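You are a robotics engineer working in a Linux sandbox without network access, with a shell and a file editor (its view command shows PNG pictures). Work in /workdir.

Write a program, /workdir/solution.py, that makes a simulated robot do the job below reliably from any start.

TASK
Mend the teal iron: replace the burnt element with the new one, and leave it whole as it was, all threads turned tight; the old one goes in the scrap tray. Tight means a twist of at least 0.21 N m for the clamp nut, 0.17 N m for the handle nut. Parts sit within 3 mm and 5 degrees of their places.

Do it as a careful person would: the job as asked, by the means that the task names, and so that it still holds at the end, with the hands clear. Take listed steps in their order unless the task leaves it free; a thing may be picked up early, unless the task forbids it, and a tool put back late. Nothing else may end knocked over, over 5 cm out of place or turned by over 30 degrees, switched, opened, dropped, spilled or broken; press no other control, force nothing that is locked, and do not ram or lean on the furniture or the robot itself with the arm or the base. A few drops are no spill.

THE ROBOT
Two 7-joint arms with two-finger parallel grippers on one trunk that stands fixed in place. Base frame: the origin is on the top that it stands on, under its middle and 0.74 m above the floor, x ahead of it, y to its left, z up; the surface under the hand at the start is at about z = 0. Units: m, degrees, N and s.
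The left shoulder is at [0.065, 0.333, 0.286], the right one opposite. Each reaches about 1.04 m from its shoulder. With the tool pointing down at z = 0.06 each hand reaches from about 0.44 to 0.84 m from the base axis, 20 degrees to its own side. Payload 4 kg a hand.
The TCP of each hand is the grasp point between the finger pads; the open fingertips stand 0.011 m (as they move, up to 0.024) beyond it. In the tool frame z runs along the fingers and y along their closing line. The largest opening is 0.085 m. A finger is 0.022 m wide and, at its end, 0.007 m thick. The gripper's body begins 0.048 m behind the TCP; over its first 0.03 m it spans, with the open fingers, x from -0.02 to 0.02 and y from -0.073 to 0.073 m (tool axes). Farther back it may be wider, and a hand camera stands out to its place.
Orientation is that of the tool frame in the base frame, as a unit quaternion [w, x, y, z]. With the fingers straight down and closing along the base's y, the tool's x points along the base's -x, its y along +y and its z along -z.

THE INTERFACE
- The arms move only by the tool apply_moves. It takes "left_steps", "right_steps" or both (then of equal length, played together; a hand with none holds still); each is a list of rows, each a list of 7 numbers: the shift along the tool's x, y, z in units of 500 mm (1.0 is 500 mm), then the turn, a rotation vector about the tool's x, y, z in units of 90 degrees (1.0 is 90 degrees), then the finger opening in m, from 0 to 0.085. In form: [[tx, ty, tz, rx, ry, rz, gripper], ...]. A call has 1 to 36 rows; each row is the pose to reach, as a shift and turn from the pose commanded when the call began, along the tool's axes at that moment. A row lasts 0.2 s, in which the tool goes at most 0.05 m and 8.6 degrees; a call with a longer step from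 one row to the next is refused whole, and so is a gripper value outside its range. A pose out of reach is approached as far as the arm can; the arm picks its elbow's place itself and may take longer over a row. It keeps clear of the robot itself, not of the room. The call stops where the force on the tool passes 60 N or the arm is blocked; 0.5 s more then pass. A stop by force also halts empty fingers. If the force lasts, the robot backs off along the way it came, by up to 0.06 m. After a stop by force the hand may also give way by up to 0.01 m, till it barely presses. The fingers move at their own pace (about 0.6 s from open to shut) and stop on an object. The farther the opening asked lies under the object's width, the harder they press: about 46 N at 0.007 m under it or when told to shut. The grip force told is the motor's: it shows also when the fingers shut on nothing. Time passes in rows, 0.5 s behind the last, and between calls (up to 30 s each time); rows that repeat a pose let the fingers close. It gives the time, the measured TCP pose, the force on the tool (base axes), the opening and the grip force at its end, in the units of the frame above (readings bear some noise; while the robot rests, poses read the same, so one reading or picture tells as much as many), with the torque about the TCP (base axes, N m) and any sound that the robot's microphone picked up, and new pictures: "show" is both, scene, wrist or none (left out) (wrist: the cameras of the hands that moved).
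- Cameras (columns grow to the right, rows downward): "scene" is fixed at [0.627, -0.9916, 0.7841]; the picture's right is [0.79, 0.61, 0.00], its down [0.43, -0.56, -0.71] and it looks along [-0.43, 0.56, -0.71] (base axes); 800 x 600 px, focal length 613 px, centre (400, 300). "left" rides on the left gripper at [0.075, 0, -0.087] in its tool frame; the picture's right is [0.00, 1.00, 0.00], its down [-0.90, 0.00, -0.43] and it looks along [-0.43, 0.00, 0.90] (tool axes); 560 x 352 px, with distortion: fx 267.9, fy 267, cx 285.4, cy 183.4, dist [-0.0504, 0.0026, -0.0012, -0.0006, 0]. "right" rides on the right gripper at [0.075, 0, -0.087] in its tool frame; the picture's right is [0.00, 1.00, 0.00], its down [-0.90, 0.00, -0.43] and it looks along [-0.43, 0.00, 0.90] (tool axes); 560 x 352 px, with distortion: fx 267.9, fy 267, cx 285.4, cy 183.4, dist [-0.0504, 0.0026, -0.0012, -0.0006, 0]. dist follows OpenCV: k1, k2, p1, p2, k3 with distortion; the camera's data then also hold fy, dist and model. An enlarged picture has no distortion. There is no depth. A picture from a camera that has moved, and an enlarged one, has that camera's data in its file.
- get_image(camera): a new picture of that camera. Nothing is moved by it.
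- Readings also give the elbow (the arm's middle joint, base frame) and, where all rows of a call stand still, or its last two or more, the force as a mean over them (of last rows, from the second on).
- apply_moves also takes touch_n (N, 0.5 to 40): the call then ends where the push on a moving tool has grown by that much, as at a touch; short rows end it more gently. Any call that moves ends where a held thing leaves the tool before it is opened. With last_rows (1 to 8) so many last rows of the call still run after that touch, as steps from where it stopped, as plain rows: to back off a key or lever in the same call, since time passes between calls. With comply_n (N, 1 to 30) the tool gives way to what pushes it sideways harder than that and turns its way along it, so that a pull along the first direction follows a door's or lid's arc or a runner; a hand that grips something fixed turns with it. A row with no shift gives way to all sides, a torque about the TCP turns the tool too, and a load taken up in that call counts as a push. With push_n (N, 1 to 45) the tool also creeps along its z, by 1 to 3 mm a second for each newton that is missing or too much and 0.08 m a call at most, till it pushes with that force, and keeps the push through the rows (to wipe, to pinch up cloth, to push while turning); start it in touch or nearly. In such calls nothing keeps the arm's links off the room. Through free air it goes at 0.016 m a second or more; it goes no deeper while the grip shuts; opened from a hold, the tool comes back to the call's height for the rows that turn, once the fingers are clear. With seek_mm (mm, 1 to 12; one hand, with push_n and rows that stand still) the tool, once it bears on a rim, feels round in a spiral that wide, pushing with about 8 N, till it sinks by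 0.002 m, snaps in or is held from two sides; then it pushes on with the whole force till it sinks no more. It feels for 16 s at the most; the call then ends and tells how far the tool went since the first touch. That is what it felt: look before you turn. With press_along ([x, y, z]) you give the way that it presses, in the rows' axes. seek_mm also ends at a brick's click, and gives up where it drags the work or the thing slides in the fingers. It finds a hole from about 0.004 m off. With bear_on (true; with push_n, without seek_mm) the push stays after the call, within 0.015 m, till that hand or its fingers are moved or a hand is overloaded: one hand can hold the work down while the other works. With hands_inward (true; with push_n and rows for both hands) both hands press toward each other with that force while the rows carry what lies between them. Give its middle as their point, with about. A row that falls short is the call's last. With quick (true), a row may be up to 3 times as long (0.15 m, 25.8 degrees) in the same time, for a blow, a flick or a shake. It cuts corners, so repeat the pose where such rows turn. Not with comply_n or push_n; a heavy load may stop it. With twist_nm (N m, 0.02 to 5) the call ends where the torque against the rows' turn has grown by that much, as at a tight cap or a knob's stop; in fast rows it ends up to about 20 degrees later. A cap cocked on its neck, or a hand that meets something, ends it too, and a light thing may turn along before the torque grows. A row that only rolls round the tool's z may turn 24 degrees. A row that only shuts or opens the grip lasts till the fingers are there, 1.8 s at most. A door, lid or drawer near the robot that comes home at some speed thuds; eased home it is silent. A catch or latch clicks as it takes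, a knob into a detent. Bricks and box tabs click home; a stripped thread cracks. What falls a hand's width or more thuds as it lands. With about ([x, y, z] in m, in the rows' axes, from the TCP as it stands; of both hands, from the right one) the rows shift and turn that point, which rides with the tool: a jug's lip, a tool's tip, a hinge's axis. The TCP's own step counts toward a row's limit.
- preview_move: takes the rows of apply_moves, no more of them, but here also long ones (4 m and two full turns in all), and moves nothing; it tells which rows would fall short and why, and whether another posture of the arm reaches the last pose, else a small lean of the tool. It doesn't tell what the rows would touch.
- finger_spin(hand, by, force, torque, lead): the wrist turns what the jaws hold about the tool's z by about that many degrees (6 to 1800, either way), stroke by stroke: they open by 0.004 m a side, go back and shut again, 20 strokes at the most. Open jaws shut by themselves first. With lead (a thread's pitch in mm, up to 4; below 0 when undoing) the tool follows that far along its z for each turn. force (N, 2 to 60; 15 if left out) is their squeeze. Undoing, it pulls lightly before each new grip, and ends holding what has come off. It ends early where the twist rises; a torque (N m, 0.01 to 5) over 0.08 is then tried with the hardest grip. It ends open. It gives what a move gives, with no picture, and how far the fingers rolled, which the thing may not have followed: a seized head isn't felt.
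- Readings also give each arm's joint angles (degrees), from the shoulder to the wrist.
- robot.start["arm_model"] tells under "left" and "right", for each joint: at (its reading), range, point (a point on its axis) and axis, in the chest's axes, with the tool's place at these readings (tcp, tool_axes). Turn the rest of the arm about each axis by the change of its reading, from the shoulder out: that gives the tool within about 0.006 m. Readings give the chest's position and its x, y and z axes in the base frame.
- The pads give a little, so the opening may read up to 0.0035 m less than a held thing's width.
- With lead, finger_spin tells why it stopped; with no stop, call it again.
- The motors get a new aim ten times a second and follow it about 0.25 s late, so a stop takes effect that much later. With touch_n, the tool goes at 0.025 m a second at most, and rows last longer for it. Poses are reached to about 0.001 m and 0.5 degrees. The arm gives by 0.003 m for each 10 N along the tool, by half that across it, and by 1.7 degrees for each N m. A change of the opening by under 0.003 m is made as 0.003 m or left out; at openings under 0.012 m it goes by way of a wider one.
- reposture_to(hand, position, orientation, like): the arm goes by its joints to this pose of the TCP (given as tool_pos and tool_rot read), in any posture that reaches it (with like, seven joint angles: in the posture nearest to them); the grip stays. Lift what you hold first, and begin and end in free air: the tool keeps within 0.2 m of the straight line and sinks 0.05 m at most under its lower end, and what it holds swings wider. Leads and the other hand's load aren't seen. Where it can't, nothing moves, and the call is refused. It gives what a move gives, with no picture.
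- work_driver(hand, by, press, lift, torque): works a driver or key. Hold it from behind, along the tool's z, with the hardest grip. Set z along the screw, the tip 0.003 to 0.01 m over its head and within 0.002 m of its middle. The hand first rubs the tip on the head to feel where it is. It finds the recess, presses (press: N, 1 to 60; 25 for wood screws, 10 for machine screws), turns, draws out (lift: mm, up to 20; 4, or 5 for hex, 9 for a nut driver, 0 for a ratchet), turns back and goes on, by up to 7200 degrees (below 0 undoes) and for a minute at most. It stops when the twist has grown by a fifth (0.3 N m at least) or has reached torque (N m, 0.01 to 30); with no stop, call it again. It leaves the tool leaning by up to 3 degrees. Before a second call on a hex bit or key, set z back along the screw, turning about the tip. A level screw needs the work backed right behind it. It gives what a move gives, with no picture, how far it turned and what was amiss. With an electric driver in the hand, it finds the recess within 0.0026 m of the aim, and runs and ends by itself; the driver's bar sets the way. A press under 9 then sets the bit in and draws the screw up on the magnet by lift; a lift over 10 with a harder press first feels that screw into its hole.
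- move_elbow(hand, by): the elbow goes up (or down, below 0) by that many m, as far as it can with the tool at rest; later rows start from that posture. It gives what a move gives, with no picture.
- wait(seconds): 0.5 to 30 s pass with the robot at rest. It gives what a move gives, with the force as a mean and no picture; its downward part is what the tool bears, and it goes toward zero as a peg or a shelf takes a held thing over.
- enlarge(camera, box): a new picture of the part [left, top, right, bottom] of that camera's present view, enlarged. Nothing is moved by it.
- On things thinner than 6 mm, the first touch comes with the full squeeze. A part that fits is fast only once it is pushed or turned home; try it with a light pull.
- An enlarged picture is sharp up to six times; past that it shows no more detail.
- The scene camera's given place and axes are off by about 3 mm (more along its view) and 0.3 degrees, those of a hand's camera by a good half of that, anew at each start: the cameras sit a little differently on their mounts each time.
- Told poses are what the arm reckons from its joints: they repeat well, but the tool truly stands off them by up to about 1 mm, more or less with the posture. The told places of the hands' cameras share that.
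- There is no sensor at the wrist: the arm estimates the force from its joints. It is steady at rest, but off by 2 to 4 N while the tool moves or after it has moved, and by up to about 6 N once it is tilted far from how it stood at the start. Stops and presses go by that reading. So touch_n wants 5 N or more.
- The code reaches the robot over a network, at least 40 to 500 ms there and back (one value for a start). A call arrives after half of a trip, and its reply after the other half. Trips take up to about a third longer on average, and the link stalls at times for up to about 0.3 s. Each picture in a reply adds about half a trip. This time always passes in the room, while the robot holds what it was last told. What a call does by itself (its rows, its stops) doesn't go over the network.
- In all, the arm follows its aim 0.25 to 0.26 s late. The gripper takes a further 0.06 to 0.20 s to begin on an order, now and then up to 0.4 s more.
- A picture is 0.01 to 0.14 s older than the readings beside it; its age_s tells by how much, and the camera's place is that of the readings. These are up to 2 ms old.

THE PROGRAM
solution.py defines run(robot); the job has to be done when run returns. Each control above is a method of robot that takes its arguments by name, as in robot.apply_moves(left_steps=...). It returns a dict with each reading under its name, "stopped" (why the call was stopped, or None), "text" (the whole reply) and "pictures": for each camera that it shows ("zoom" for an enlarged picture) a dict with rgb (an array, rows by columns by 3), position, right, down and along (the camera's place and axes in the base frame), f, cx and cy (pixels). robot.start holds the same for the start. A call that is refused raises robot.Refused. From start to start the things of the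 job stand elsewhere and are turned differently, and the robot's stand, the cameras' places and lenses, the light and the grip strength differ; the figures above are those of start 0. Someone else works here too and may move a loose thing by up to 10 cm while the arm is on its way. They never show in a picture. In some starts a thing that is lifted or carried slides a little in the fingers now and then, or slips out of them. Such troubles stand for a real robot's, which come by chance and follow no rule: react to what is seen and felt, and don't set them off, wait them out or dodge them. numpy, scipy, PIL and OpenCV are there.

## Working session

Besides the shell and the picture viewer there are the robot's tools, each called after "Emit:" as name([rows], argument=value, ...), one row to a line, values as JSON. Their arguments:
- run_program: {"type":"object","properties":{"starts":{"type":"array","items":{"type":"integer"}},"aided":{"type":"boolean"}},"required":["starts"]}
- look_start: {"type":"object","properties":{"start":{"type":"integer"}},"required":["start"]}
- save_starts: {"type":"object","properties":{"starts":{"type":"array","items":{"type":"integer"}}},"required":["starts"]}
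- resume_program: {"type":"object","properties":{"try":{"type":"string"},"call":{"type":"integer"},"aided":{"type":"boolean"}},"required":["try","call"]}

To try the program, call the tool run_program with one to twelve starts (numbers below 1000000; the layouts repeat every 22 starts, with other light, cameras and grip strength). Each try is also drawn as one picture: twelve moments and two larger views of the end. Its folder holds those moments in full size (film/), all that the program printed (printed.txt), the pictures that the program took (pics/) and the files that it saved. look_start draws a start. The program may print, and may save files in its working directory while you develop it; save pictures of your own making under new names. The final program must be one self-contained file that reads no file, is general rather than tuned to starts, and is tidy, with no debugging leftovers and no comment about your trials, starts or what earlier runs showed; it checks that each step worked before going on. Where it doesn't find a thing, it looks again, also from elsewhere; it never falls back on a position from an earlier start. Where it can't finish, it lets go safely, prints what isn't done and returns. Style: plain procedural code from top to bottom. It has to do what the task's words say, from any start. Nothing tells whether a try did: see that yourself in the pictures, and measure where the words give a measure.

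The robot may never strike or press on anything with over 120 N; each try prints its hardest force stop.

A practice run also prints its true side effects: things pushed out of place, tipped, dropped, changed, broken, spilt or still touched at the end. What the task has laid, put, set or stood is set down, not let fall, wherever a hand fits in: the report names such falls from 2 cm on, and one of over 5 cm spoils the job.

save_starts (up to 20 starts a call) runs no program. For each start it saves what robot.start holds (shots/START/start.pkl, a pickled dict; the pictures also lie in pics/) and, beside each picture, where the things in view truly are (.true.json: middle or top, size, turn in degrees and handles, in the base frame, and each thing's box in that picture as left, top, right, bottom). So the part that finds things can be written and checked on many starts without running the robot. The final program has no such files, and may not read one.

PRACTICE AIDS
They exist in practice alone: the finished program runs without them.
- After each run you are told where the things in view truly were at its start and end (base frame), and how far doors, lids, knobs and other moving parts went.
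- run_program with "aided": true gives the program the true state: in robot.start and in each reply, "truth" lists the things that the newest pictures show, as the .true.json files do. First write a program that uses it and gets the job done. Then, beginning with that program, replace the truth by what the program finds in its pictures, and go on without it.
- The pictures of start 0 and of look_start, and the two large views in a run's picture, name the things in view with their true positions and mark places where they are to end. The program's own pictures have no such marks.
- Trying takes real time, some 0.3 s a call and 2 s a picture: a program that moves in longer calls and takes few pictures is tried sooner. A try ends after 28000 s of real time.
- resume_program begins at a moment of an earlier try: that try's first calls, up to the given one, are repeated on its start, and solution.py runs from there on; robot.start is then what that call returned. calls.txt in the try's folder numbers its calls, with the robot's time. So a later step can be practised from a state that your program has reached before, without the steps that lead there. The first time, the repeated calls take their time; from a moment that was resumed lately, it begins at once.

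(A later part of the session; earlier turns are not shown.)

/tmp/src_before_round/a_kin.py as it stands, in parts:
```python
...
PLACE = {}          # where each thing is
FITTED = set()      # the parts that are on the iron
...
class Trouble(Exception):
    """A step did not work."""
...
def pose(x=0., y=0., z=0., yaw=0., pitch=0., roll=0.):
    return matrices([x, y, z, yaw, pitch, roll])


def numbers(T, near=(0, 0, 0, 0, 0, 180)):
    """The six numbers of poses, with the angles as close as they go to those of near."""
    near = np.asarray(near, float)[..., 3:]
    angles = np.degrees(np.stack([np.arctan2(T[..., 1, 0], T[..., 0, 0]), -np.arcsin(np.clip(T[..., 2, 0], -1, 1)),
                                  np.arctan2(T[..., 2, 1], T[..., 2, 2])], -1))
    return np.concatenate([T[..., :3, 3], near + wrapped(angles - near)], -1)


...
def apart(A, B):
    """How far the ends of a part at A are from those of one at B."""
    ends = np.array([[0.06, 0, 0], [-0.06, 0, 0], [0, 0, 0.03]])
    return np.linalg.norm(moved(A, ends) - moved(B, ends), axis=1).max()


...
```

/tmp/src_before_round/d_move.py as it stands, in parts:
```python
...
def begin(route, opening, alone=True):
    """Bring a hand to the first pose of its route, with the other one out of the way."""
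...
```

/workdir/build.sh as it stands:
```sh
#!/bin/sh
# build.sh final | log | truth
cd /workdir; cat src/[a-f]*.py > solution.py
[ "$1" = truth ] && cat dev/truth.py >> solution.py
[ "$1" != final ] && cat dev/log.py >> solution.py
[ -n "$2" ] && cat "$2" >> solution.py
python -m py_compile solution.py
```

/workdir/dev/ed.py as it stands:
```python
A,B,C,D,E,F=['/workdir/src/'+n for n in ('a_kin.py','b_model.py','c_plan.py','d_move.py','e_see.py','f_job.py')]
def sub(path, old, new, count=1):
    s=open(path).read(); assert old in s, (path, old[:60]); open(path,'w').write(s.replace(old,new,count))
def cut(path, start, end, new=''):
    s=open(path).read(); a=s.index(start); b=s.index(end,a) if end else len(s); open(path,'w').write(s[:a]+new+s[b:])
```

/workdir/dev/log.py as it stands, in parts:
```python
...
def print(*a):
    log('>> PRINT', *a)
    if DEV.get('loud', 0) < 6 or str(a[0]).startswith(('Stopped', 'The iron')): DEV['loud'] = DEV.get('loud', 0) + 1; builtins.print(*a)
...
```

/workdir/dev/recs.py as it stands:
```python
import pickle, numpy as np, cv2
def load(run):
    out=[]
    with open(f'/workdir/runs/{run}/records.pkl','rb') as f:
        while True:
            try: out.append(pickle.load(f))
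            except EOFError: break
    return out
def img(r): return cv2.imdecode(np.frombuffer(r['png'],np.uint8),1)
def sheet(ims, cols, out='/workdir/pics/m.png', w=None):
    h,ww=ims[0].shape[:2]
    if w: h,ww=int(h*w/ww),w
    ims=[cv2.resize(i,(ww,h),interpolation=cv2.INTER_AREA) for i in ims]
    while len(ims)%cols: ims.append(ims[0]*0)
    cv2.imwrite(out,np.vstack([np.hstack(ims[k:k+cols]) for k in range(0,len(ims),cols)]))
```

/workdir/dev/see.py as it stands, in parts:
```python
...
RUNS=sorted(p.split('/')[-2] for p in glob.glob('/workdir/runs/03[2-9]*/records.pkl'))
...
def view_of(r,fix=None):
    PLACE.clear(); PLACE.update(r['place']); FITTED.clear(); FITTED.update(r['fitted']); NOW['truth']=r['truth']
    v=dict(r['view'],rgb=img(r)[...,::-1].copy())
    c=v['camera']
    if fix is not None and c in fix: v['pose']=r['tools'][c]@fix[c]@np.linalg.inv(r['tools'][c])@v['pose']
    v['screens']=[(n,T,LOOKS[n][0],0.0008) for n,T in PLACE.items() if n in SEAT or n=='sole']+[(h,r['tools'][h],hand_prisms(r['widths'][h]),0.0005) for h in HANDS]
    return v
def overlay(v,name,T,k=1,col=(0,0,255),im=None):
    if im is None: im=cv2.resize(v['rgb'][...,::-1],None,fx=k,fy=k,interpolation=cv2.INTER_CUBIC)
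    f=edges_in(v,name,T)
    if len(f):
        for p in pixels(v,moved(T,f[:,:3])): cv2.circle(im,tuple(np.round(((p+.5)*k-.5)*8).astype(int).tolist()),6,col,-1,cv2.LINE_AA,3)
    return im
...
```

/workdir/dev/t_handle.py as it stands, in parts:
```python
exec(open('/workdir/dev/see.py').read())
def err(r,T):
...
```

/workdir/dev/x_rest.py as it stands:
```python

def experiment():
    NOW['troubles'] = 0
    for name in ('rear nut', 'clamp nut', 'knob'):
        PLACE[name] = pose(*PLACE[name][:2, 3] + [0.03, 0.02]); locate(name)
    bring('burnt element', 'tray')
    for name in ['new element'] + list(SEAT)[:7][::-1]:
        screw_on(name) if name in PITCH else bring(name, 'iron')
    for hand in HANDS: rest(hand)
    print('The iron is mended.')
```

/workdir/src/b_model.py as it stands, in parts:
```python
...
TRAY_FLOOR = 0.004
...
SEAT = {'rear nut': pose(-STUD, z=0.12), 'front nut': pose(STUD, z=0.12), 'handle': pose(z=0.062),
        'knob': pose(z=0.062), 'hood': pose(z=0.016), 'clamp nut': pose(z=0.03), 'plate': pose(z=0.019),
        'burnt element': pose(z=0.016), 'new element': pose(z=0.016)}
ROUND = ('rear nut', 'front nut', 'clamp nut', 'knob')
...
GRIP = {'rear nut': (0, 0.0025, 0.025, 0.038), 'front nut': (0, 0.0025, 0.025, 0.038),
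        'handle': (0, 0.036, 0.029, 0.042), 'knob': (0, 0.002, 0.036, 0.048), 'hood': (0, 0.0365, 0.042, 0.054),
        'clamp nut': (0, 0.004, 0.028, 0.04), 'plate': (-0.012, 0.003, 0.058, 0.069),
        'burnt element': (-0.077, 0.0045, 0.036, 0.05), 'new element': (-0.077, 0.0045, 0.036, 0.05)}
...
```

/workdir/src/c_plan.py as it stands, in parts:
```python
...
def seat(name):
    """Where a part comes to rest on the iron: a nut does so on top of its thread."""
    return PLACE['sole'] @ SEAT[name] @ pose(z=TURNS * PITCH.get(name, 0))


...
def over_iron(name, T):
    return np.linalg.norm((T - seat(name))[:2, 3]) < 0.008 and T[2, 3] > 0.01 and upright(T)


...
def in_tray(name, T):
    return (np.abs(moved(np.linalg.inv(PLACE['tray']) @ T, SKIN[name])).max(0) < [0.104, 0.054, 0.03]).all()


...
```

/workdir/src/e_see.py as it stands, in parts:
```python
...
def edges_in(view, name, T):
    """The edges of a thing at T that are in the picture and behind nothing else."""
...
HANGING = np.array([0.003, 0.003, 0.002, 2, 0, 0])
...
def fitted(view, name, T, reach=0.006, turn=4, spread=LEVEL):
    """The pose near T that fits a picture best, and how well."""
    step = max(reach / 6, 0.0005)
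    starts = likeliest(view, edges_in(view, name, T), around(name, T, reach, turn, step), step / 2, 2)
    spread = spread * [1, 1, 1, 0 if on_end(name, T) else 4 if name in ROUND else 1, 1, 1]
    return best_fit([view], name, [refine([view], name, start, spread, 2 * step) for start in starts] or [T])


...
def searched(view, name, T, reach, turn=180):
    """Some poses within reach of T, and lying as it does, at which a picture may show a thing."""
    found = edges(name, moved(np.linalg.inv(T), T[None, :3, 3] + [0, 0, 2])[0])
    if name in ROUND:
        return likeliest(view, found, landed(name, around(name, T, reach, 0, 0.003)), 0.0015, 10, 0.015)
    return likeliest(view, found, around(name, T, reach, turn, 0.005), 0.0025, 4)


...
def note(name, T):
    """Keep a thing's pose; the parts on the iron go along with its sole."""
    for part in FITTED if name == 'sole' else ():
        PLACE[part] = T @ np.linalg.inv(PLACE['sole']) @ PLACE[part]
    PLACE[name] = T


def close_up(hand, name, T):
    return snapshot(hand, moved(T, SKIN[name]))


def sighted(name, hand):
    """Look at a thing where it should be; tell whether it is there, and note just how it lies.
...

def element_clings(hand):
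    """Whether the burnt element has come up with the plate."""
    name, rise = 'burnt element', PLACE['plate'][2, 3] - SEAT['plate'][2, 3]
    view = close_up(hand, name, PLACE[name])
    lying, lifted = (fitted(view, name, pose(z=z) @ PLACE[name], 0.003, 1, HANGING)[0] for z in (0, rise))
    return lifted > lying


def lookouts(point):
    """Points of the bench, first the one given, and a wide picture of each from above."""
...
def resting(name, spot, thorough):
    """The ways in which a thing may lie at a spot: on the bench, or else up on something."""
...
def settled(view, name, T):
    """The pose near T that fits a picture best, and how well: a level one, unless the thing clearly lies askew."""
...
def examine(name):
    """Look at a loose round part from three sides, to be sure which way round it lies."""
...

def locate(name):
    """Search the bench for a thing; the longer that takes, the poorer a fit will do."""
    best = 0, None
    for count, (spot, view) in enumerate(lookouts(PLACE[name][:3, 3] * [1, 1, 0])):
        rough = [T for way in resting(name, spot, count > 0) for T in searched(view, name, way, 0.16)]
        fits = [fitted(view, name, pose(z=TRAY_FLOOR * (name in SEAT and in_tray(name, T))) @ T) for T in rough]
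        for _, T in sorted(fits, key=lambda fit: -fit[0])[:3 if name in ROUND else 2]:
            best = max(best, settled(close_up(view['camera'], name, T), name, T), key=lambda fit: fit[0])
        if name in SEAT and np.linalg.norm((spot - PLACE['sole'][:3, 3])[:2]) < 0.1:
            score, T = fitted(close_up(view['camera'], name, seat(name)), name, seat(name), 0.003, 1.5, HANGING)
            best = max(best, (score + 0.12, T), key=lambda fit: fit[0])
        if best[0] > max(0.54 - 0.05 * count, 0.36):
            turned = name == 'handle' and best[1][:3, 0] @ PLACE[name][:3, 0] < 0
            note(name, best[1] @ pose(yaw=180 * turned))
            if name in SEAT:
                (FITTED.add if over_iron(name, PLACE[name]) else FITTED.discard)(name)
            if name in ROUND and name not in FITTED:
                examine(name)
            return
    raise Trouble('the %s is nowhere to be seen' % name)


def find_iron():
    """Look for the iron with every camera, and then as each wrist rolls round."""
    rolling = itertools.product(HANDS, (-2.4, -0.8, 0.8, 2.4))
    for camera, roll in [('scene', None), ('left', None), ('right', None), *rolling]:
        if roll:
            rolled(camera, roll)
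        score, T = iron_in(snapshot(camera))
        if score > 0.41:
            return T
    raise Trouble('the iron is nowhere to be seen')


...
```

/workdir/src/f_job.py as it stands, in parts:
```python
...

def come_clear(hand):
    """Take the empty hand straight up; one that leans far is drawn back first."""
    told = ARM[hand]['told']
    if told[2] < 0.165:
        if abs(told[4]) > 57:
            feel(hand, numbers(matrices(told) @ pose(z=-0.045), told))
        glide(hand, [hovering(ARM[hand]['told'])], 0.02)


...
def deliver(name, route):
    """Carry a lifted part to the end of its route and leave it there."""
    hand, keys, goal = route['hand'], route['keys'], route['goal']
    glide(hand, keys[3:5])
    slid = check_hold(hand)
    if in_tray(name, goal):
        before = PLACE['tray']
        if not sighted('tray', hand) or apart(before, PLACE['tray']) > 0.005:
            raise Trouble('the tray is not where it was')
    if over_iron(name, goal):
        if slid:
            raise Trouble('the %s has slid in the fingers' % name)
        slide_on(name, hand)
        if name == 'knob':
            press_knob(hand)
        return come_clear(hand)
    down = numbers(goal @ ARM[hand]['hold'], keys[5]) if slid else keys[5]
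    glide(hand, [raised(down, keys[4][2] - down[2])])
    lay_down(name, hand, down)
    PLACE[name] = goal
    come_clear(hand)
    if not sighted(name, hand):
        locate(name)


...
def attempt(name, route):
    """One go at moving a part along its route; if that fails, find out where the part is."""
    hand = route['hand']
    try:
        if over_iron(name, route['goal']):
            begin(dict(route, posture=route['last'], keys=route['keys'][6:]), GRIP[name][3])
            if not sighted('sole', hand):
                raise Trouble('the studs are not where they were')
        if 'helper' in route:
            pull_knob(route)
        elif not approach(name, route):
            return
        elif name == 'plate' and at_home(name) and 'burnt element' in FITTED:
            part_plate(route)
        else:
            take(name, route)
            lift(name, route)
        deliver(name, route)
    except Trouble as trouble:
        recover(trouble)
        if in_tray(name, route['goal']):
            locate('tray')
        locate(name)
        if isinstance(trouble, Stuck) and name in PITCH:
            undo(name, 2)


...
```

Emit:
resume_program(try="044_start58", call=637, aided=true)

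```text
start 58: the program ran to its end; ended at 2320 s after 123 calls; force stops 0; side effects: none; picture: runs/045_start58/film.png
truly, at the start (base frame, m): new element middle [0.344, -0.024, 0.012], turned -153.0 degrees; iron hood middle [0.486, -0.275, 0.039], turned 135.0 degrees; iron handle middle [0.489, -0.278, 0.091], turned 135.0 degrees; heat knob middle [0.489, -0.278, 0.069], turned 135.0 degrees; handle nut middle [0.529, -0.318, 0.127], turned 135.0 degrees; handle nut middle [0.449, -0.238, 0.127], turned 135.0 degrees; scrap tray top [0.629, -0.431, 0.004], turned 126.0 degrees; leaflet middle [0.353, -0.568, 0.133], turned 146.0 degrees; soleplate middle [0.481, -0.27, 0.07], turned 135.0 degrees; scrap tray middle [0.629, -0.431, 0.011], turned 126.0 degrees; blue reel middle [0.261, 0.091, 0.021], turned -45.0 degrees; reel pin middle [0.205, -0.057, 0.044], turned -45.0 degrees; yellow reel middle [0.208, 0.038, 0.021], turned -45.0 degrees
truly, at the end (base frame, m): new element middle [0.344, -0.024, 0.012], turned -153.0 degrees; pressure plate middle [0.255, -0.172, 0.006], turned 135.0 degrees; iron hood middle [0.33, -0.345, 0.023], turned 135.0 degrees; iron handle middle [0.581, -0.186, 0.029], turned 135.0 degrees; clamp nut middle [0.153, -0.242, 0.007], turned -134.0 degrees; heat knob middle [0.609, -0.595, 0.007], turned -89.0 degrees; handle nut middle [0.312, -0.101, 0.007], turned 96.0 degrees; handle nut middle [0.481, -0.497, 0.007], turned 140.0 degrees; burnt element middle [0.119, -0.186, 0.02], turned -88.0 degrees; scrap tray top [0.629, -0.431, 0.004], turned 126.0 degrees; reel pin middle [0.205, -0.057, 0.044], turned -45.0 degrees; reel pin middle [0.169, -0.022, 0.044], turned -45.0 degrees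; reel pin middle [0.134, 0.014, 0.044], turned -45.0 degrees; soleplate middle [0.48, -0.269, 0.07], turned 135.0 degrees; yellow reel middle [0.208, 0.038, 0.021], turned -45.0 degrees; leaflet middle [0.353, -0.568, 0.133], turned 146.0 degrees
Trying again, as the tray is not where it was.
Trying again, as the fingers did not close on the burnt element.
Traceback (most recent call last):
  File "solution.py", line 2026, in run
    try: experiment()
         ~~~~~~~~~~^^
  File "solution.py", line 2033, in experiment
    bring('burnt element', 'tray')
    ~~~~~^^^^^^^^^^^^^^^^^^^^^^^^^
  File "solution.py", line 2009, in g
    r = f(*a, **k)
  File "solution.py", line 1773, in bring
    raise Trouble('the %s has no way to the %s' % (name, target))
<run_path>.Trouble: the burnt element has no way to the tray
```

```bash
cd /workdir && grep -v "   ways" runs/045_start58/log.txt | cut -c1-260 | sed -n '1,200p' | grep -vE "^[0-9]+ \[[0-9]+\] [lr] (repos|apply1  )" | head -90
```

```text
@@ examine rear nut #10 8s None scores [0.19, 0.25, 0.25, 0.26, 0.2, 0.2, 0.27, 0.23, 0.19, 0.2, 0.16, 0.15] [   0.3116   -0.1003    0.014     0.        0.     -180.    ] moved 0.4 err [-0.4  0.7  0. ] yaw 0.0 tilt 180
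@@ locate rear nut #10 15s None scores [0.19, 0.25, 0.25, 0.26, 0.2, 0.2, 0.27, 0.23, 0.19, 0.2, 0.16, 0.15] [   0.3116   -0.1003    0.014     0.        0.     -180.    ] moved 59.5 err [-0.4  0.7  0. ] yaw 0.0 tilt 180
@@ examine clamp nut #32 8s None scores [0.14, 0.11, 0.1, 0.12, 0.11, 0.15, 0.13, 0.12, 0.19, 0.19, 0.2, 0.12] [  0.3938  -0.2967   0.022  132.8921   0.      90.    ] moved 102.0 err [245.6 -50.3  15. ] yaw 0.0 tilt 0
@@ locate clamp nut #32 43s None scores [0.14, 0.11, 0.1, 0.12, 0.11, 0.15, 0.13, 0.12, 0.19, 0.19, 0.2, 0.12] [  0.3938  -0.2967   0.022  132.8921   0.      90.    ] moved 278.7 err [245.6 -50.3  15. ] yaw 0.0 tilt 0
@@ examine knob #42 8s None scores [0.13, 0.14, 0.17, 0.2, 0.15, 0.16, 0.12, 0.16, 0.22, 0.22, 0.28, 0.13] [   0.6107   -0.5945    0.014     0.        0.     -180.    ] moved 0.7 err [1.7 0.5 0. ] yaw 0.0 tilt 180
@@ locate knob #42 16s None scores [0.13, 0.14, 0.17, 0.2, 0.15, 0.16, 0.12, 0.16, 0.22, 0.22, 0.28, 0.13] [   0.6107   -0.5945    0.014     0.        0.     -180.    ] moved 58.3 err [1.7 0.5 0. ] yaw 0.0 tilt 180
## [2164] bring burnt element tray
## [2164] plan_route burnt element tray
   -> 0.1s {'keys': [[0.546, -0.332, 0.045, 135.09, -12.0, 180.0], [0.563, -0.479, 0.033, 35.977, -12.0, 180.0]], 'cost': 4.016}
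## [2164] attempt burnt element
## [2164] approach burnt element
@@ sighted burnt element #43 0s True scores [0.64] [  0.4891  -0.2756   0.016  135.3262   0.       0.    ] moved 0.7 err [ 0.3  1.1 -0.5] yaw 0.3 tilt 0 sole err [ 1.3  1.1 -0. ] yaw 0.3 tilt 0
715 [2184] r apply7 {'touch_n': 6} p[0.5461, -0.3318, 0.0447] a[135.3, -12.1, 180.1] F[0.6, -3.0, 2.7] T0.15 w0.0499 q[-7, 48, -3, 87, -6, 55, 144]  
## [2185] lift burnt element
717 [2192] r apply8 {'touch_n': 10} p[0.5464, -0.3317, 0.1873] a[135.3, -12.0, 180.2] F[1.3, -2.5, -0.6] T-0.47 w0.0361 q[-7, 37, -3, 79, -6, 74, 142]  
718 [2196] r apply16  p[0.5631, -0.4801, 0.1875] a[36.1, -11.9, 180.0] F[-0.3, -1.9, 2.0] T0.0 w0.0361 q[-10, 32, 21, 90, -26, 58, 76]  
@@ check_hold burnt element #44 1s False scores [0.59, 0.59, 0.59, 0.59, 0.6] [ 0.6283 -0.433   0.1575 36.3134  0.0596 -0.0252] moved 316.1 err [ 1.4  0.5 -0. ] yaw 0.3 tilt 0
@@ sighted tray #45 0s False scores [0.0] [ 0.6299 -0.4311  0.     35.9772  0.      0.    ] moved 0.0 err [ 0.9 -0.1 -0. ] yaw -0.0 tilt None
>> PRINT Trying again, as the tray is not where it was.
## [2196] free_hands
@@ check_hold burnt element #46 1s False scores [0.54, 0.6, 0.6, 0.6, 0.61] [ 0.6285 -0.4328  0.1576 36.33    0.0596 -0.0252] moved 0.3 err [1.5 0.7 0.1] yaw 0.3 tilt 0
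722 [2202] r apply2 {'touch_n': 10} p[0.5634, -0.4794, 0.2228] a[36.1, -12.0, 179.8] F[0.2, -2.7, 0.1] T-0.01 w0.0361 q[-9, 29, 21, 86, -24, 63, 74]  
723 [2208] r apply22  p[0.1506, -0.1499, 0.222] a[-74.8, -11.9, 179.7] F[-0.5, -2.1, 1.7] T-0.04 w0.0361 q[65, 0, -7, 126, 7, 65, -151]  
724 [2216] r apply36 {'touch_n': 6} p[0.1514, -0.1499, 0.0799] a[-75.2, -11.9, 180.0] F[0.0, -1.8, 2.2] T0.1 w0.0361 q[68, 21, -5, 140, 16, 30, -163]  
725 [2219] r apply15 {'touch_n': 6} p[0.1506, -0.1501, 0.0409] a[-75.3, -12.4, 179.9] F[1.4, -1.7, 0.1] T-0.34 w0.0361 q[78, 29, 7, 142, 9, 20, -156] row 12 (right hand): TOUCH 
726 [2220] r apply6 {'touch_n': 6} p[0.151, -0.1497, 0.0382] a[-75.4, -11.8, 180.0] F[0.0, -0.6, 1.8] T-0.21 w0.0361 q[78, 29, 7, 142, 9, 19, -155] row 3 (right hand): TOUCH 
727 [2221] r apply5 {'touch_n': 6} p[0.1511, -0.15, 0.0381] a[-75.4, -11.8, 180.0] F[0.6, -1.8, -0.2] T-0.1 w0.0361 q[78, 29, 7, 142, 9, 18, -155] row 2 (right hand): TOUCH 
729 [2224] r apply7  p[0.1512, -0.1503, 0.1697] a[-75.3, -11.8, 180.0] F[0.6, -2.0, 1.1] T-0.12 w0.0497 q[78, 5, 6, 132, 7, 53, -152]  
@@ locate tray #49 5s None scores [0.84, 0.84, 0.74, 0.74, 0.84, 0.84] [ 0.6298 -0.4306  0.     36.0229  0.      0.    ] moved 0.5 err [0.8 0.4 0. ] yaw 0.0 tilt None
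@@ locate burnt element #52 13s None scores [0.39, 0.18, 0.39, 0.42, 0.35, 0.36, 0.25, 0.33, 0.33, 0.31, 0.32, 0.17] [  0.1707  -0.2277   0.0125 -74.3957  -5.4865  -6.4757] moved 10.5 err [-0.7  0.3  0.1] yaw -0.4 tilt 8
## [2247] plan_route burnt element tray
   -> 0.5s {'keys': [[0.152, -0.151, 0.032, -74.396, -5.486, 173.524], [0.566, -0.477, 0.032, 36.023, 0.0, 180.0]], 'cost': 3.38}
## [2247] attempt burnt element
## [2247] approach burnt element
@@ sighted burnt element #53 0s True scores [0.65] [  0.1717  -0.2274   0.0125 -74.1237  -5.4865  -6.4757] moved 1.3 err [0.3 0.6 0.1] yaw -0.1 tilt 8
746 [2283] r apply7 {'touch_n': 6} p[0.1526, -0.1508, 0.0327] a[-74.1, -5.2, 173.3] F[0.7, -1.0, 2.7] T-0.11 w0.0504 q[60, 30, -1, 143, -2, 15, -133]  
>> PRINT Trying again, as the fingers did not close on the burnt element.
## [2285] free_hands
749 [2288] r apply7  p[0.1527, -0.1506, 0.1706] a[-74.1, -5.6, 173.5] F[-0.3, -2.4, 0.9] T-0.25 w0.012 q[62, 4, 0, 132, -1, 52, -135]  
@@ locate tray #56 5s None scores [0.8, 0.8, 0.73, 0.72, 0.85, 0.85] [ 0.6291 -0.4304  0.     36.0393  0.      0.    ] moved 0.7 err [0.1 0.6 0. ] yaw 0.0 tilt None
@@ locate burnt element #59 14s None scores [0.14, 0.29, 0.46, 0.38, 0.42, 0.14, 0.28, 0.41, 0.36, 0.33, 0.12, 0.19] [  0.118   -0.1834   0.0082 -87.9387  -5.5015  -1.0236] moved 79.8 err [-0.7  1.2 -0.1] yaw 0.1 tilt 6
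## [2309] plan_route burnt element tray
   -> 276.7s None
## [2309] plan_route burnt element tray
   -> 276.1s None
## [2309] plan_route burnt element tray
   -> 280.2s None
## [2309] plan_route burnt element tray
   -> 257.6s None
## [2309] plan_route burnt element tray
   -> 364.1s None
Traceback (most recent call last):
  File "solution.py", line 2026, in run
    try: experiment()
         ~~~~~~~~~~^^
  File "solution.py", line 2033, in experiment
    bring('burnt element', 'tray')
    ~~~~~^^^^^^^^^^^^^^^^^^^^^^^^^
  File "solution.py", line 2009, in g
    r = f(*a, **k)
  File "solution.py", line 1773, in bring
    raise Trouble('the %s has no way to the %s' % (name, target))
<run_path>.Trouble: the burnt element has no way to the tray
```

View /workdir/runs/045_start58/film.png

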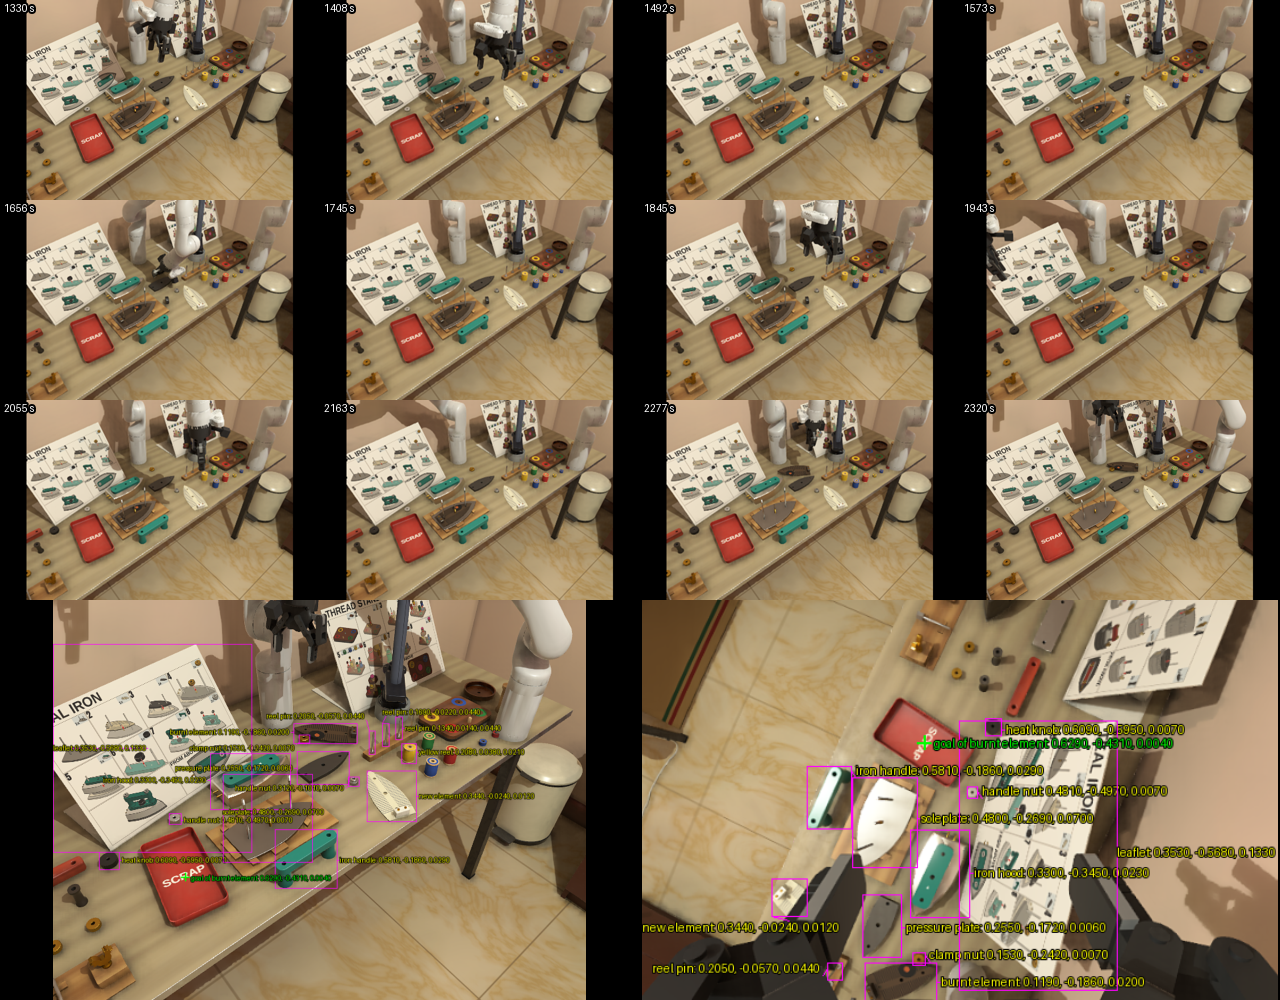

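```bash
cd /workdir && grep "sighted tray" runs/0[34]*/log.txt | cut -c1-130 | awk '{print $1,$6,$8}' | sed 's/runs.//;s/.log.txt:@@//' | tr '\n' ';'; echo; grep -A14 "attempt burnt element" runs/042_start58/log.txt | cut -c1-200 | head -20; cat > /tmp/v1.py <<'E'
exec(open('/workdir/dev/see.py').read())
R=load('045_start58'); r=R[44]; v=view_of(r); print(r['kind'],r['name'],len(edges_in(v,'tray',PLACE['tray'])),fitted(v,'tray',PLACE['tray'])[0])
for n,T in PLACE.items(): print(n,numbers(T))
ims=[overlay(v,'tray',PLACE['tray'])]
r=[r for r in load('042_start58') if r['name']=='tray' and r['kind']=='sighted'][0]; v=view_of(r); ims.append(overlay(v,'tray',PLACE['tray']))
sheet(ims,2)
E
python /tmp/v1.py
```

```text
036_start45 True [0.74];036_start47 True [0.73];037_start18 True [0.75];037_start24 True [0.75];037_start3 True [0.77];037_start44 True [0.75];037_start46 True [0.77];038_start18 True [0.77];038_start28 True [0.79];038_start44 True [0.75];038_start46 True [0.78];038_start5 True [0.74];039_start50 True [0.77];039_start56 True [0.75];041_start48 True [0.71];041_start51 True [0.72];041_start52 True [0.72];041_start53 True [0.75];041_start54 True [0.75];041_start57 True [0.77];041_start63 True [0.75];041_start64 True [0.79];042_start55 True [0.74];042_start58 True [0.73];042_start59 True [0.77];042_start60 True [0.75];042_start61 True [0.75];042_start62 True [0.75];042_start65 True [0.78];042_start66 True [0.74];045_start58 False [0.0];
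## [1109] attempt burnt element
## [1109] approach burnt element
322 [1111] l repos0 {'like': [-10.0, 0.0, 0.0, 55.0, 0.0, 100.0, 0.0]} p[0.442, 0.3952, 0.6067] a[10.1, -25.0, 180.2] F[0.6, -0.9, -0.6] T0.17 w0.0244 q[4, 0, 13, 55, 1, 100, 0]  
323 [1114] r repos0 {'like': [-7.0, 41.0, 0.0, 75.0, -11.0, 79.0, -34.0]} p[0.548, -0.3333, 0.1698] a[-45.0, 18.2, 180.1] F[-0.4, -2.3, 0.8] T-0.03 w0.0697 q[-7, 41, 0, 75, -11, 79, -34]  
324 [1116] r apply1  p[0.5479, -0.3333, 0.1695] a[-45.0, 18.2, 180.1] F[-0.4, -2.4, 1.0] T-0.03 w0.0497 q[-7, 41, 0, 75, -11, 79, -34]  
@@ sighted burnt element #49 0s True scores [0.62] [  0.4884  -0.2749   0.016  135.2997   0.       0.    ] moved 1.1 err [-0.3  1.9 -0.5] yaw 0.3 tilt 0 sole err [ 0.6  1.9 -0. ] yaw 0.3 tilt 0
326 [1117] r apply1  p[0.5468, -0.332, 0.1696] a[-44.5, 18.2, 180.0] F[0.3, -2.3, 1.1] T-0.08 w0.0497 q[-7, 41, 0, 75, -11, 79, -34]  
327 [1123] r apply7 {'touch_n': 6} p[0.5467, -0.3328, 0.0457] a[-44.5, 18.2, 180.0] F[1.0, -2.4, 3.0] T0.03 w0.0497 q[-7, 51, 0, 81, -12, 63, -30]  
328 [1124] r apply1  p[0.5467, -0.3329, 0.0457] a[-44.5, 18.2, 180.0] F[0.7, -2.5, 2.9] T0.04 w0.0361 q[-8, 51, 0, 81, -12, 63, -30]  
## [1124] lift burnt element
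329 [1130] r apply8 {'touch_n': 10} p[0.5466, -0.3325, 0.1885] a[-44.5, 18.2, 180.0] F[-0.9, -2.0, -0.4] T-0.2 w0.0361 q[-7, 40, 1, 73, -11, 81, -34]  
330 [1134] r apply16  p[0.562, -0.4807, 0.1875] a[-143.8, 17.9, 180.0] F[0.8, -2.1, 1.0] T-0.04 w0.0361 q[-11, 30, 23, 94, -34, 55, -94]  
@@ check_hold burnt element #50 1s False scores [0.51, 0.66, 0.66, 0.66, 0.66] [ 0.6292 -0.4327  0.1583 35.8377  0.0997 -0.0417] moved 318.2 err [2.2 0.8 0.8] yaw -0.2 tilt 0
@@ sighted tray #51 0s True scores [0.73] [ 0.632  -0.4301  0.     36.1119  0.      0.    ] moved 2.3 err [ 3.   0.9 -0. ] yaw 0.1 tilt None
333 [1138] r apply1  p[0.5623, -0.4802, 0.1874] a[-143.8, 17.9, 180.0] F[0.8, -2.3, 0.7] T-0.04 w0.0361 q[-11, 30, 23, 94, -34, 55, -94]  
sighted tray 0 0.0
sole [  0.49  -0.28   0.   135.33   0.     0.  ]
jig [  0.49  -0.28   0.   135.06   0.     0.  ]
kits [  0.49  -0.28   0.   135.06   0.     0.  ]
backdrop [  0.49  -0.28   0.   135.06   0.     0.  ]
leaflet [  0.34  -0.57   0.   146.58   0.     0.  ]
tray [ 0.63 -0.43  0.   35.98  0.    0.  ]
new element [   0.35   -0.02    0.   -153.07    0.      0.  ]
plate [  0.26  -0.18   0.   135.24   0.     0.  ]
clamp nut [  0.39  -0.3    0.02 132.89   0.    90.  ]
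front nut [  0.48  -0.5    0.   135.06   0.     0.  ]
handle [  0.58  -0.18   0.   135.04   0.     0.  ]
knob [  0.61  -0.59   0.01   0.     0.   180.  ]
hood [  0.33  -0.35   0.   135.02   0.     0.  ]
rear nut [  0.31  -0.1    0.01   0.     0.   180.  ]
burnt element [  0.63  -0.43   0.16  36.31   0.06 359.97]
```

View /workdir/pics/m.png

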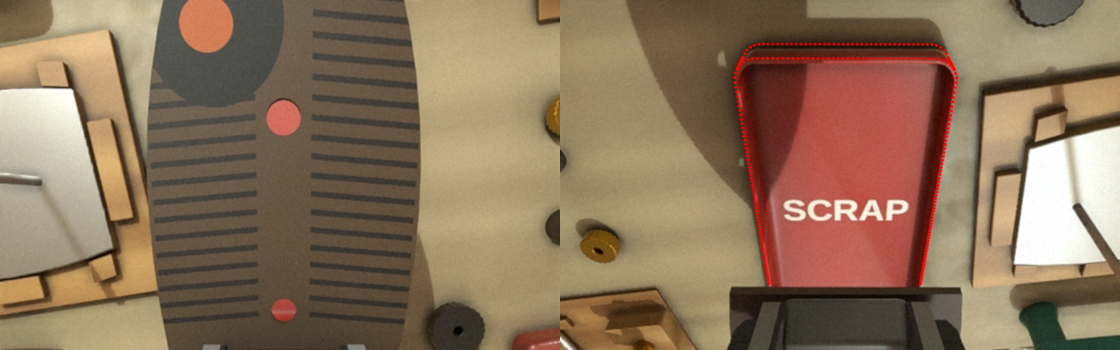

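```bash
cd /workdir && grep -l "tray is not" runs/*/log.txt; cat > /tmp/e9.py <<'E'
exec(open('/workdir/dev/ed.py').read())
cut(E,'def locate(','def find_iron(','''def sightings(name, spot, view, thorough):
    """The best fits of a thing round a spot that a wide picture shows, each made in a close-up."""
    rough = [T for way in resting(name, spot, thorough) for T in searched(view, name, way, 0.16)]
    fits = [fitted(view, name, pose(z=TRAY_FLOOR * (name in SEAT and in_tray(name, T))) @ T) for T in rough]
    for _, T in sorted(fits, key=lambda fit: -fit[0])[:3 if name in ROUND else 2]:
        yield settled(close_up(view['camera'], name, T), name, T)
    if name in SEAT and np.linalg.norm((spot - PLACE['sole'][:3, 3])[:2]) < 0.1:
        score, T = fitted(close_up(view['camera'], name, seat(name)), name, seat(name), 0.003, 1.5, HANGING)
        yield score + 0.12, T


def locate(name):
    """Search the bench for a thing; the longer that takes, the poorer a fit will do."""
    score, T = 0, None
    for count, (spot, view) in enumerate(lookouts(PLACE[name][:3, 3] * [1, 1, 0])):
        score, T = max([(score, T), *sightings(name, spot, view, count > 0)], key=lambda fit: fit[0])
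        if score > 0.54 - 0.025 * count:
            break
    if score < 0.36:
        raise Trouble('the %s is nowhere to be seen' % name)
    note(name, T @ pose(yaw=180 * (name == 'handle' and T[:3, 0] @ PLACE[name][:3, 0] < 0)))
    if name in SEAT:
        (FITTED.add if over_iron(name, PLACE[name]) else FITTED.discard)(name)
    if name in ROUND and name not in FITTED:
        examine(name)


''')
sub(E,'''def element_clings(hand):''','''def tray_stays(hand):
    """Whether the tray stands where it did, unless what the hand holds hides it."""
    before = PLACE['tray']
    if len(edges_in(close_up(hand, 'tray', before), 'tray', before)) < 80:
        return True
    return sighted('tray', hand) and apart(before, PLACE['tray']) < 0.005


def element_clings(hand):''')
sub(F,'''    if in_tray(name, goal):
        before = PLACE['tray']
        if not sighted('tray', hand) or apart(before, PLACE['tray']) > 0.005:
            raise Trouble('the tray is not where it was')
''','''    if in_tray(name, goal) and not tray_stays(hand):
        raise Trouble('the tray is not where it was')
''')
sub(F,'''    come_clear(hand)
    if not sighted(name, hand):
        locate(name)
''','''    come_clear(hand)
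    things = [name, 'tray'] if in_tray(name, goal) else [name]
    for thing in [thing for thing in things if not sighted(thing, hand)]:
        locate(thing)
''')
sub(F,'''        if over_iron(name, route['goal']):
            begin(dict(route, posture=route['last'], keys=route['keys'][6:]), GRIP[name][3])
            if not sighted('sole', hand):
                raise Trouble('the studs are not where they were')
''','''        if over_iron(name, route['goal']) or in_tray(name, route['goal']):
            begin(dict(route, posture=route['last'], keys=route['keys'][6:]), GRIP[name][3])
        if over_iron(name, route['goal']) and not sighted('sole', hand):
            raise Trouble('the studs are not where they were')
        if in_tray(name, route['goal']) and not tray_stays(hand):
            raise Trouble('the tray is not where it was')
''')
E
python /tmp/e9.py; cat > /tmp/v1.py <<'E'
exec(open('/workdir/dev/see.py').read())
for run in RUNS[-8:]+['041_start52','041_start63','042_start55','042_start60','042_start61','042_start66']:
    R=[r for r in load(run) if r['kind']=='sighted' and r['name'] in('tray','burnt element')]
    for r in R[-2:]:
        v=view_of(r); print(run,r['name'],len(edges_in(v,'tray',PLACE['tray'])),round(fitted(v,'tray',PLACE['tray'])[0],2),end=' | ')
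    print()
E
python /tmp/v1.py; python dev/mkresume.py 044_start58 free_hands - -1 dev/x_rest.py
```

```text
runs/045_start58/log.txt
037_start46 tray 251 0.77 | 037_start46 burnt element 223 0.8 | 
038_start18 tray 204 0.77 | 038_start18 burnt element 137 0.69 | 
038_start28 tray 228 0.79 | 038_start28 burnt element 259 0.79 | 
038_start44 tray 232 0.75 | 038_start44 burnt element 265 0.75 | 
038_start46 tray 250 0.78 | 038_start46 burnt element 222 0.79 | 
038_start5 tray 222 0.74 | 038_start5 burnt element 224 0.75 | 
039_start50 tray 235 0.77 | 039_start50 burnt element 263 0.76 | 
039_start56 tray 320 0.75 | 039_start56 burnt element 266 0.72 | 
041_start52 tray 256 0.72 | 041_start52 burnt element 226 0.78 | 
041_start63 tray 320 0.75 | 041_start63 burnt element 266 0.78 | 
042_start55 tray 235 0.74 | 042_start55 burnt element 263 0.78 | 
042_start60 tray 229 0.75 | 042_start60 burnt element 223 0.74 | 
042_start61 tray 235 0.75 | 042_start61 burnt element 255 0.76 | 
042_start66 tray 234 0.74 | 042_start66 burnt element 262 0.77 | 
[522, 637]
resume at call 637
```

Emit:
resume_program(try="044_start58", call=637, aided=true)

```text
start 58: the simulator could not run this start; take another
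```

```bash
cd /workdir; ls runs | tail -3; ls runs/046* 2>/dev/null; tail -5 runs/046*/log.txt 2>/dev/null | cut -c1-200; pgrep -fa offline; tail -22 /tmp/offline.txt | grep -c FAIL; free -m
```

```text
044_start58
045_start58
046_start58
log.txt
pics
printed.txt
records.pkl
solution.py
states.pkl
   -> 1438.8s None
## [2610] plan_route clamp nut iron
   -> 2057.2s {'keys': [[0.261, -0.248, 0.027, -44.953, 45.0, 180.0], [0.42, -0.099, 0.027, 65.064, -45.0, 180.0]], 'cost': 3.012}
## [2610] attempt hood
## [2610] approach hood
3
               total        used        free      shared  buff/cache   available
Mem:            3984         282        3777          13          98        3702
Swap:              0           0           0
```

```bash
cd /workdir && grep -vE "^[0-9]+ \[|   ways" runs/046_start58/log.txt | sed 's/scores \[[^]]*\]//' | cut -c1-220; tail -22 /tmp/offline.txt | cut -c1-250
```

```text
@@ examine rear nut #10 9s None  [   0.3121   -0.1       0.014     0.        0.     -180.    ] moved 0.3 err [0.1 1.  0. ] yaw 0.0 tilt 180
@@ locate rear nut #10 17s None  [   0.3121   -0.1       0.014     0.        0.     -180.    ] moved 59.1 err [0.1 1.  0. ] yaw 0.0 tilt 180
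@@ examine clamp nut #45 10s None  [ 0.1524 -0.2403  0.      0.      0.      0.    ] moved 0.2 err [-0.6  1.7 -0.5] yaw 0.0 tilt 0
@@ locate clamp nut #45 70s None  [ 0.1524 -0.2403  0.      0.      0.      0.    ] moved 350.3 err [-0.6  1.7 -0.5] yaw 0.0 tilt 0
@@ examine knob #55 8s None  [   0.6107   -0.5943    0.014     0.        0.     -180.    ] moved 0.7 err [1.7 0.7 0. ] yaw 0.0 tilt 180
@@ locate knob #55 18s None  [   0.6107   -0.5943    0.014     0.        0.     -180.    ] moved 58.2 err [1.7 0.7 0. ] yaw 0.0 tilt 180
## [2235] bring burnt element tray
## [2235] plan_route burnt element tray
   -> 0.1s {'keys': [[0.546, -0.332, 0.045, 135.09, -12.0, 180.0], [0.563, -0.479, 0.033, 35.977, -12.0, 180.0]], 'cost': 4.016}
## [2235] attempt burnt element
@@ sighted tray #57 0s True  [ 0.6302 -0.4311  0.     36.0353  0.      0.    ] moved 0.3 err [ 1.2 -0.1  0. ] yaw 0.0 tilt None
## [2246] approach burnt element
@@ sighted burnt element #58 0s True  [  0.4891  -0.2752   0.016  135.2999   0.       0.    ] moved 0.4 err [ 0.3  1.5 -0.5] yaw 0.3 tilt 0 sole err [ 1.3  1.5 -0. ] yaw 0.3 tilt 0
## [2262] lift burnt element
@@ check_hold burnt element #59 1s False  [ 0.6286 -0.4319  0.1578 36.2295  0.1228 -0.257 ] moved 316.1 err [1.6 0.6 0.3] yaw 0.2 tilt 0
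## [2275] lay_down burnt element right
@@ sighted burnt element #61 0s True  [ 0.6287 -0.432   0.004  36.3202  0.      0.    ] moved 0.6 err [ 1.7  1.5 -0.5] yaw 0.3 tilt 0
@@ sighted tray #62 0s True  [ 0.6303 -0.4309  0.     36.1025  0.      0.    ] moved 0.3 err [ 1.3  0.1 -0. ] yaw 0.1 tilt None
## [2288] bring new element iron
## [2288] plan_route new element iron
   -> 0.2s {'keys': [[0.419, 0.015, 0.03, 26.931, 18.0, 180.0], [0.547, -0.333, 0.046, -44.7, 18.0, 180.0]], 'cost': 3.634}
## [2288] attempt new element
@@ sighted sole #63 0s True  [  0.4882  -0.2746   0.     135.4127   0.       0.    ] moved 1.1 err [ 0.3  2.1 -0. ] yaw 0.4 tilt 0
## [2298] approach new element
@@ sighted new element #64 0s True  [   0.3458   -0.0219    0.     -152.8316    0.        0.    ] moved 0.5 err [-0.5  1.  -0.5] yaw 0.2 tilt 0
>> PRINT Trying again, as the fingers did not close on the new element.
## [2313] free_hands
@@ locate new element #67 15s None  [   0.3015    0.0173    0.     -149.8277    0.        0.    ] moved 62.1 err [-0.6  1.  -0.5] yaw 0.2 tilt 0
## [2325] plan_route new element iron
   -> 0.2s {'keys': [[0.371, 0.058, 0.029, -149.828, -12.0, 180.0], [0.545, -0.331, 0.045, -224.587, -12.0, 180.0]], 'cost': 3.433}
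## [2325] attempt new element
@@ sighted sole #68 0s True  [  0.4891  -0.2751   0.     135.4204   0.       0.    ] moved 1.1 err [ 1.3  1.7 -0. ] yaw 0.4 tilt 0
## [2354] approach new element
@@ sighted new element #69 0s True  [   0.3023    0.0177    0.     -149.6817    0.        0.    ] moved 0.9 err [ 0.2  1.4 -0.5] yaw 0.3 tilt 0
## [2368] lift new element
@@ check_hold new element #70 2s False  [  0.488   -0.2748   0.1579 135.5721  -0.0916  -0.1319] moved 435.0 err [1.3 0.9 0.4] yaw -0.4 tilt 0
## [2380] slide_on new element right
## [2400] bring plate iron
## [2400] plan_route plate iron
   -> 0.2s {'keys': [[0.272, -0.187, 0.022, -404.755, 0.0, 180.0], [0.498, -0.283, 0.041, -404.58, 0.0, 180.0]], 'cost': 1.202}
## [2400] attempt plate
@@ sighted sole #71 0s True  [  0.4885  -0.2749   0.     135.3603   0.       0.    ] moved 0.7 err [ 0.7  1.8 -0. ] yaw 0.4 tilt 0
## [2412] approach plate
@@ sighted plate #72 0s True  [  0.2636  -0.1784   0.     135.1923   0.       0.    ] moved 0.1 err [ 1.1  1.  -0.5] yaw 0.2 tilt 0
## [2427] lift plate
@@ check_hold plate #73 1s False  [  0.4899  -0.2751   0.157  135.3107  -0.1059   0.0436] moved 291.9 err [ 0.4  1.3 -0.5] yaw 0.3 tilt 0
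## [2436] slide_on plate right
## [2452] screw_on clamp nut
## [2452] bring clamp nut iron
## [2452] plan_route clamp nut iron
   -> 0.4s {'keys': [[0.15, -0.237, 0.03, -60.0, -14.0, 180.0], [0.486, -0.271, 0.067, -60.0, -14.0, 180.0]], 'cost': 3.216}
## [2452] attempt clamp nut
@@ sighted sole #74 0s True  [  0.4881  -0.2758   0.     135.0762   0.       0.    ] moved 1.3 err [ 0.3 -0.  -0. ] yaw 0.1 tilt 0
## [2461] approach clamp nut
@@ sighted clamp nut #75 0s True  [ 0.1526 -0.2407  0.      0.      0.      0.    ] moved 0.4 err [-0.4  1.3 -0.5] yaw 0.0 tilt 0
## [2475] lift clamp nut
>> PRINT Trying again, as the clamp nut has slipped out of the fingers.
## [2482] free_hands
@@ examine clamp nut #85 10s None  [   0.2523   -0.2386    0.013     0.0468    0.     -180.    ] moved 0.8 err [ 0.3  0.4 -0.5] yaw 0.0 tilt 180
@@ locate clamp nut #85 15s None  [   0.2523   -0.2386    0.013     0.0468    0.     -180.    ] moved 198.3 err [ 0.3  0.4 -0.5] yaw 0.0 tilt 180
## [2547] plan_route clamp nut iron
   -> 714.0s None
## [2547] plan_route clamp nut iron
   -> 361.9s {'keys': [[0.261, -0.248, 0.027, -44.953, 45.0, 180.0], [0.42, -0.099, 0.027, 65.064, -45.0, 180.0]], 'cost': 3.178}
## [2547] attempt hood
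## [2547] approach hood
@@ sighted hood #86 0s True  [  0.333   -0.3474   0.     135.4547   0.       0.    ] moved 1.6 err [ 0.1  1.4 -0. ] yaw 0.5 tilt 0
## [2596] lift hood
@@ check_hold hood #87 1s False  [  0.3427  -0.3564   0.0474 134.9724  -0.0183   0.2556] moved 49.3 err [ 0.9 -0.5  0.4] yaw -0.0 tilt 0
## [2602] lay_down hood right
@@ sighted hood #88 0s True  [  0.3422  -0.355    0.     134.9593   0.       0.    ] moved 1.0 err [1.3 0.9 0. ] yaw -0.0 tilt 0
## [2610] plan_route clamp nut iron
   -> 1438.8s None
## [2610] plan_route clamp nut iron
   -> 2057.2s {'keys': [[0.261, -0.248, 0.027, -44.953, 45.0, 180.0], [0.42, -0.099, 0.027, 65.064, -45.0, 180.0]], 'cost': 3.012}
## [2610] attempt hood
## [2610] approach hood
seed 13: 0 21s new ele:r l42 t43(0.00,0.15,0) spots 12s handle:r l-0 t0(-0.20,0.14,0) new ele:r l12 t0 MOVED clamp nut(-0.13,-0.16,-1) handle:r l-0 t0
seed 13: 1 15s spots 6s handle:r l-0 t0(0.00,-0.13,0) new ele:r l12 t-27 handle:r l-0 t0
seed 13: 2 79s spots 62s handle:l l5 t0(0.22,0.13,0) new ele:r l22 t-70 MOVED hood(0.25,-0.08,3) handle:l l5 t0
seed 13: 3 14s spots 5s handle:r l-0 t0(0.03,0.13,0) MOVED new element(0.24,-0.04,148) new ele:r l-18 t-148 handle:r l-0 t0
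seed 13: 4 17s spots 6s handle:r l-0 t0(0.00,-0.13,0) new ele:r l12 t202 MOVED clamp nut(0.12,-0.15,-5) handle:r l-0 t0
seed 13: 5 14s spots 5s handle:r l-0 t0(0.00,-0.13,0) new ele:r l12 t252 handle:r l-0 t0 MOVED front nut(0.15,0.16,-1)
seed 13: 6 57s spots 38s handle:r l-0 t0(-0.23,-0.10,0) new ele:l l-13 t202(0.25,-0.07,0) new ele:r l30 t0 handle:r l-0 t0 MOVED front nut(-0.24,0.20,-10)
seed 13: 7 18s spots 5s handle:r l-0 t0(0.00,-0.13,0) new ele:r l12 t169 MOVED clamp nut(0.19,-0.16,13) handle:r l-0 t0
seed 13: 8 100s new ele:l l-0 t118(0.21,0.06,80) spots 82s handle:l l5 t-30(0.33,-0.07,-30) new ele:r l24 t-80 MOVED knob(0.00,-0.16,-8) handle:l l-0 t30
seed 13: 9 177s MOVED new element(0.27,-0.08,8) spots 168s handle:l l12 t0(-0.02,-0.13,0) new ele:r l24 t-8 handle:l l12 t0
seed 13: 10 22s MOVED new element(0.29,-0.13,-17) spots 14s handle:r l-0 t0(-0.24,0.21,0) new ele:r l44 t17 handle:r l-0 t0
seed 13: 11 14s spots 5s handle:r l-0 t0(0.00,-0.13,0) MOVED new element(0.28,-0.11,-163) new ele:r l12 t163 handle:r l-0 t0
seed 13: 12 60s new ele:l l-0 t-20(0.20,0.06,100) spots 41s handle:l l-0 t0(0.15,0.19,0) new ele:r l30 t-100 MOVED hood(0.27,-0.07,19) handle:l l-5 t0
seed 13: 13 468s new ele:l l-13 t44(0.25,-0.07,0) spots 24s handle:r l-0 t0(0.00,-0.13,0) new ele:r l30 t0 MOVED plate(0.07,0.16,-17) FAILED the plate has no way to the iron
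seed 13: 14 22s spots 6s handle:r l-0 t0(0.00,-0.13,0) MOVED new element(0.33,-0.08,78) new ele:r l12 t-78 handle:r l-0 t0
seed 13: 15 1660s spots 7s handle:r l-0 t0(0.00,-0.13,0) MOVED new element(0.31,-0.03,109) FAILED the new element has no way to the iron
seed 13: 16 47s MOVED new element(0.35,-0.10,-66) new ele:r l-26 t46(-0.14,0.15,-20) spots 34s handle:r l-0 t-30(-0.01,0.16,-30) new ele:r l12 t20 handle:r l-0 t30
seed 13: 17 722s spots 7s handle:r l-0 t0(-0.23,0.17,0) new ele:r l-24 t11 MOVED hood(0.08,0.17,11) FAILED the hood has no way to the iron
seed 13: 18 40s spots 18s handle:l l-0 t60(0.18,-0.07,60) new ele:r l-44 t-93 handle:l l-0 t-60
seed 13: 19 63s spots 28s handle:l l-0 t60(0.17,-0.07,60) new ele:r l-30 t-90 handle:l l-0 t-60 MOVED rear nut(-0.17,0.05,37)
seed 13: 20 45s spots 26s handle:l l-0 t0(0.14,0.13,0) new ele:r l30 t-77 MOVED clamp nut(0.26,0.08,-51) handle:l l-0 t0
seed 13: 21 20s spots 6s handle:r l-0 t0(-0.04,-0.13,0) new ele:r l12 t178 handle:r l-0 t0
```

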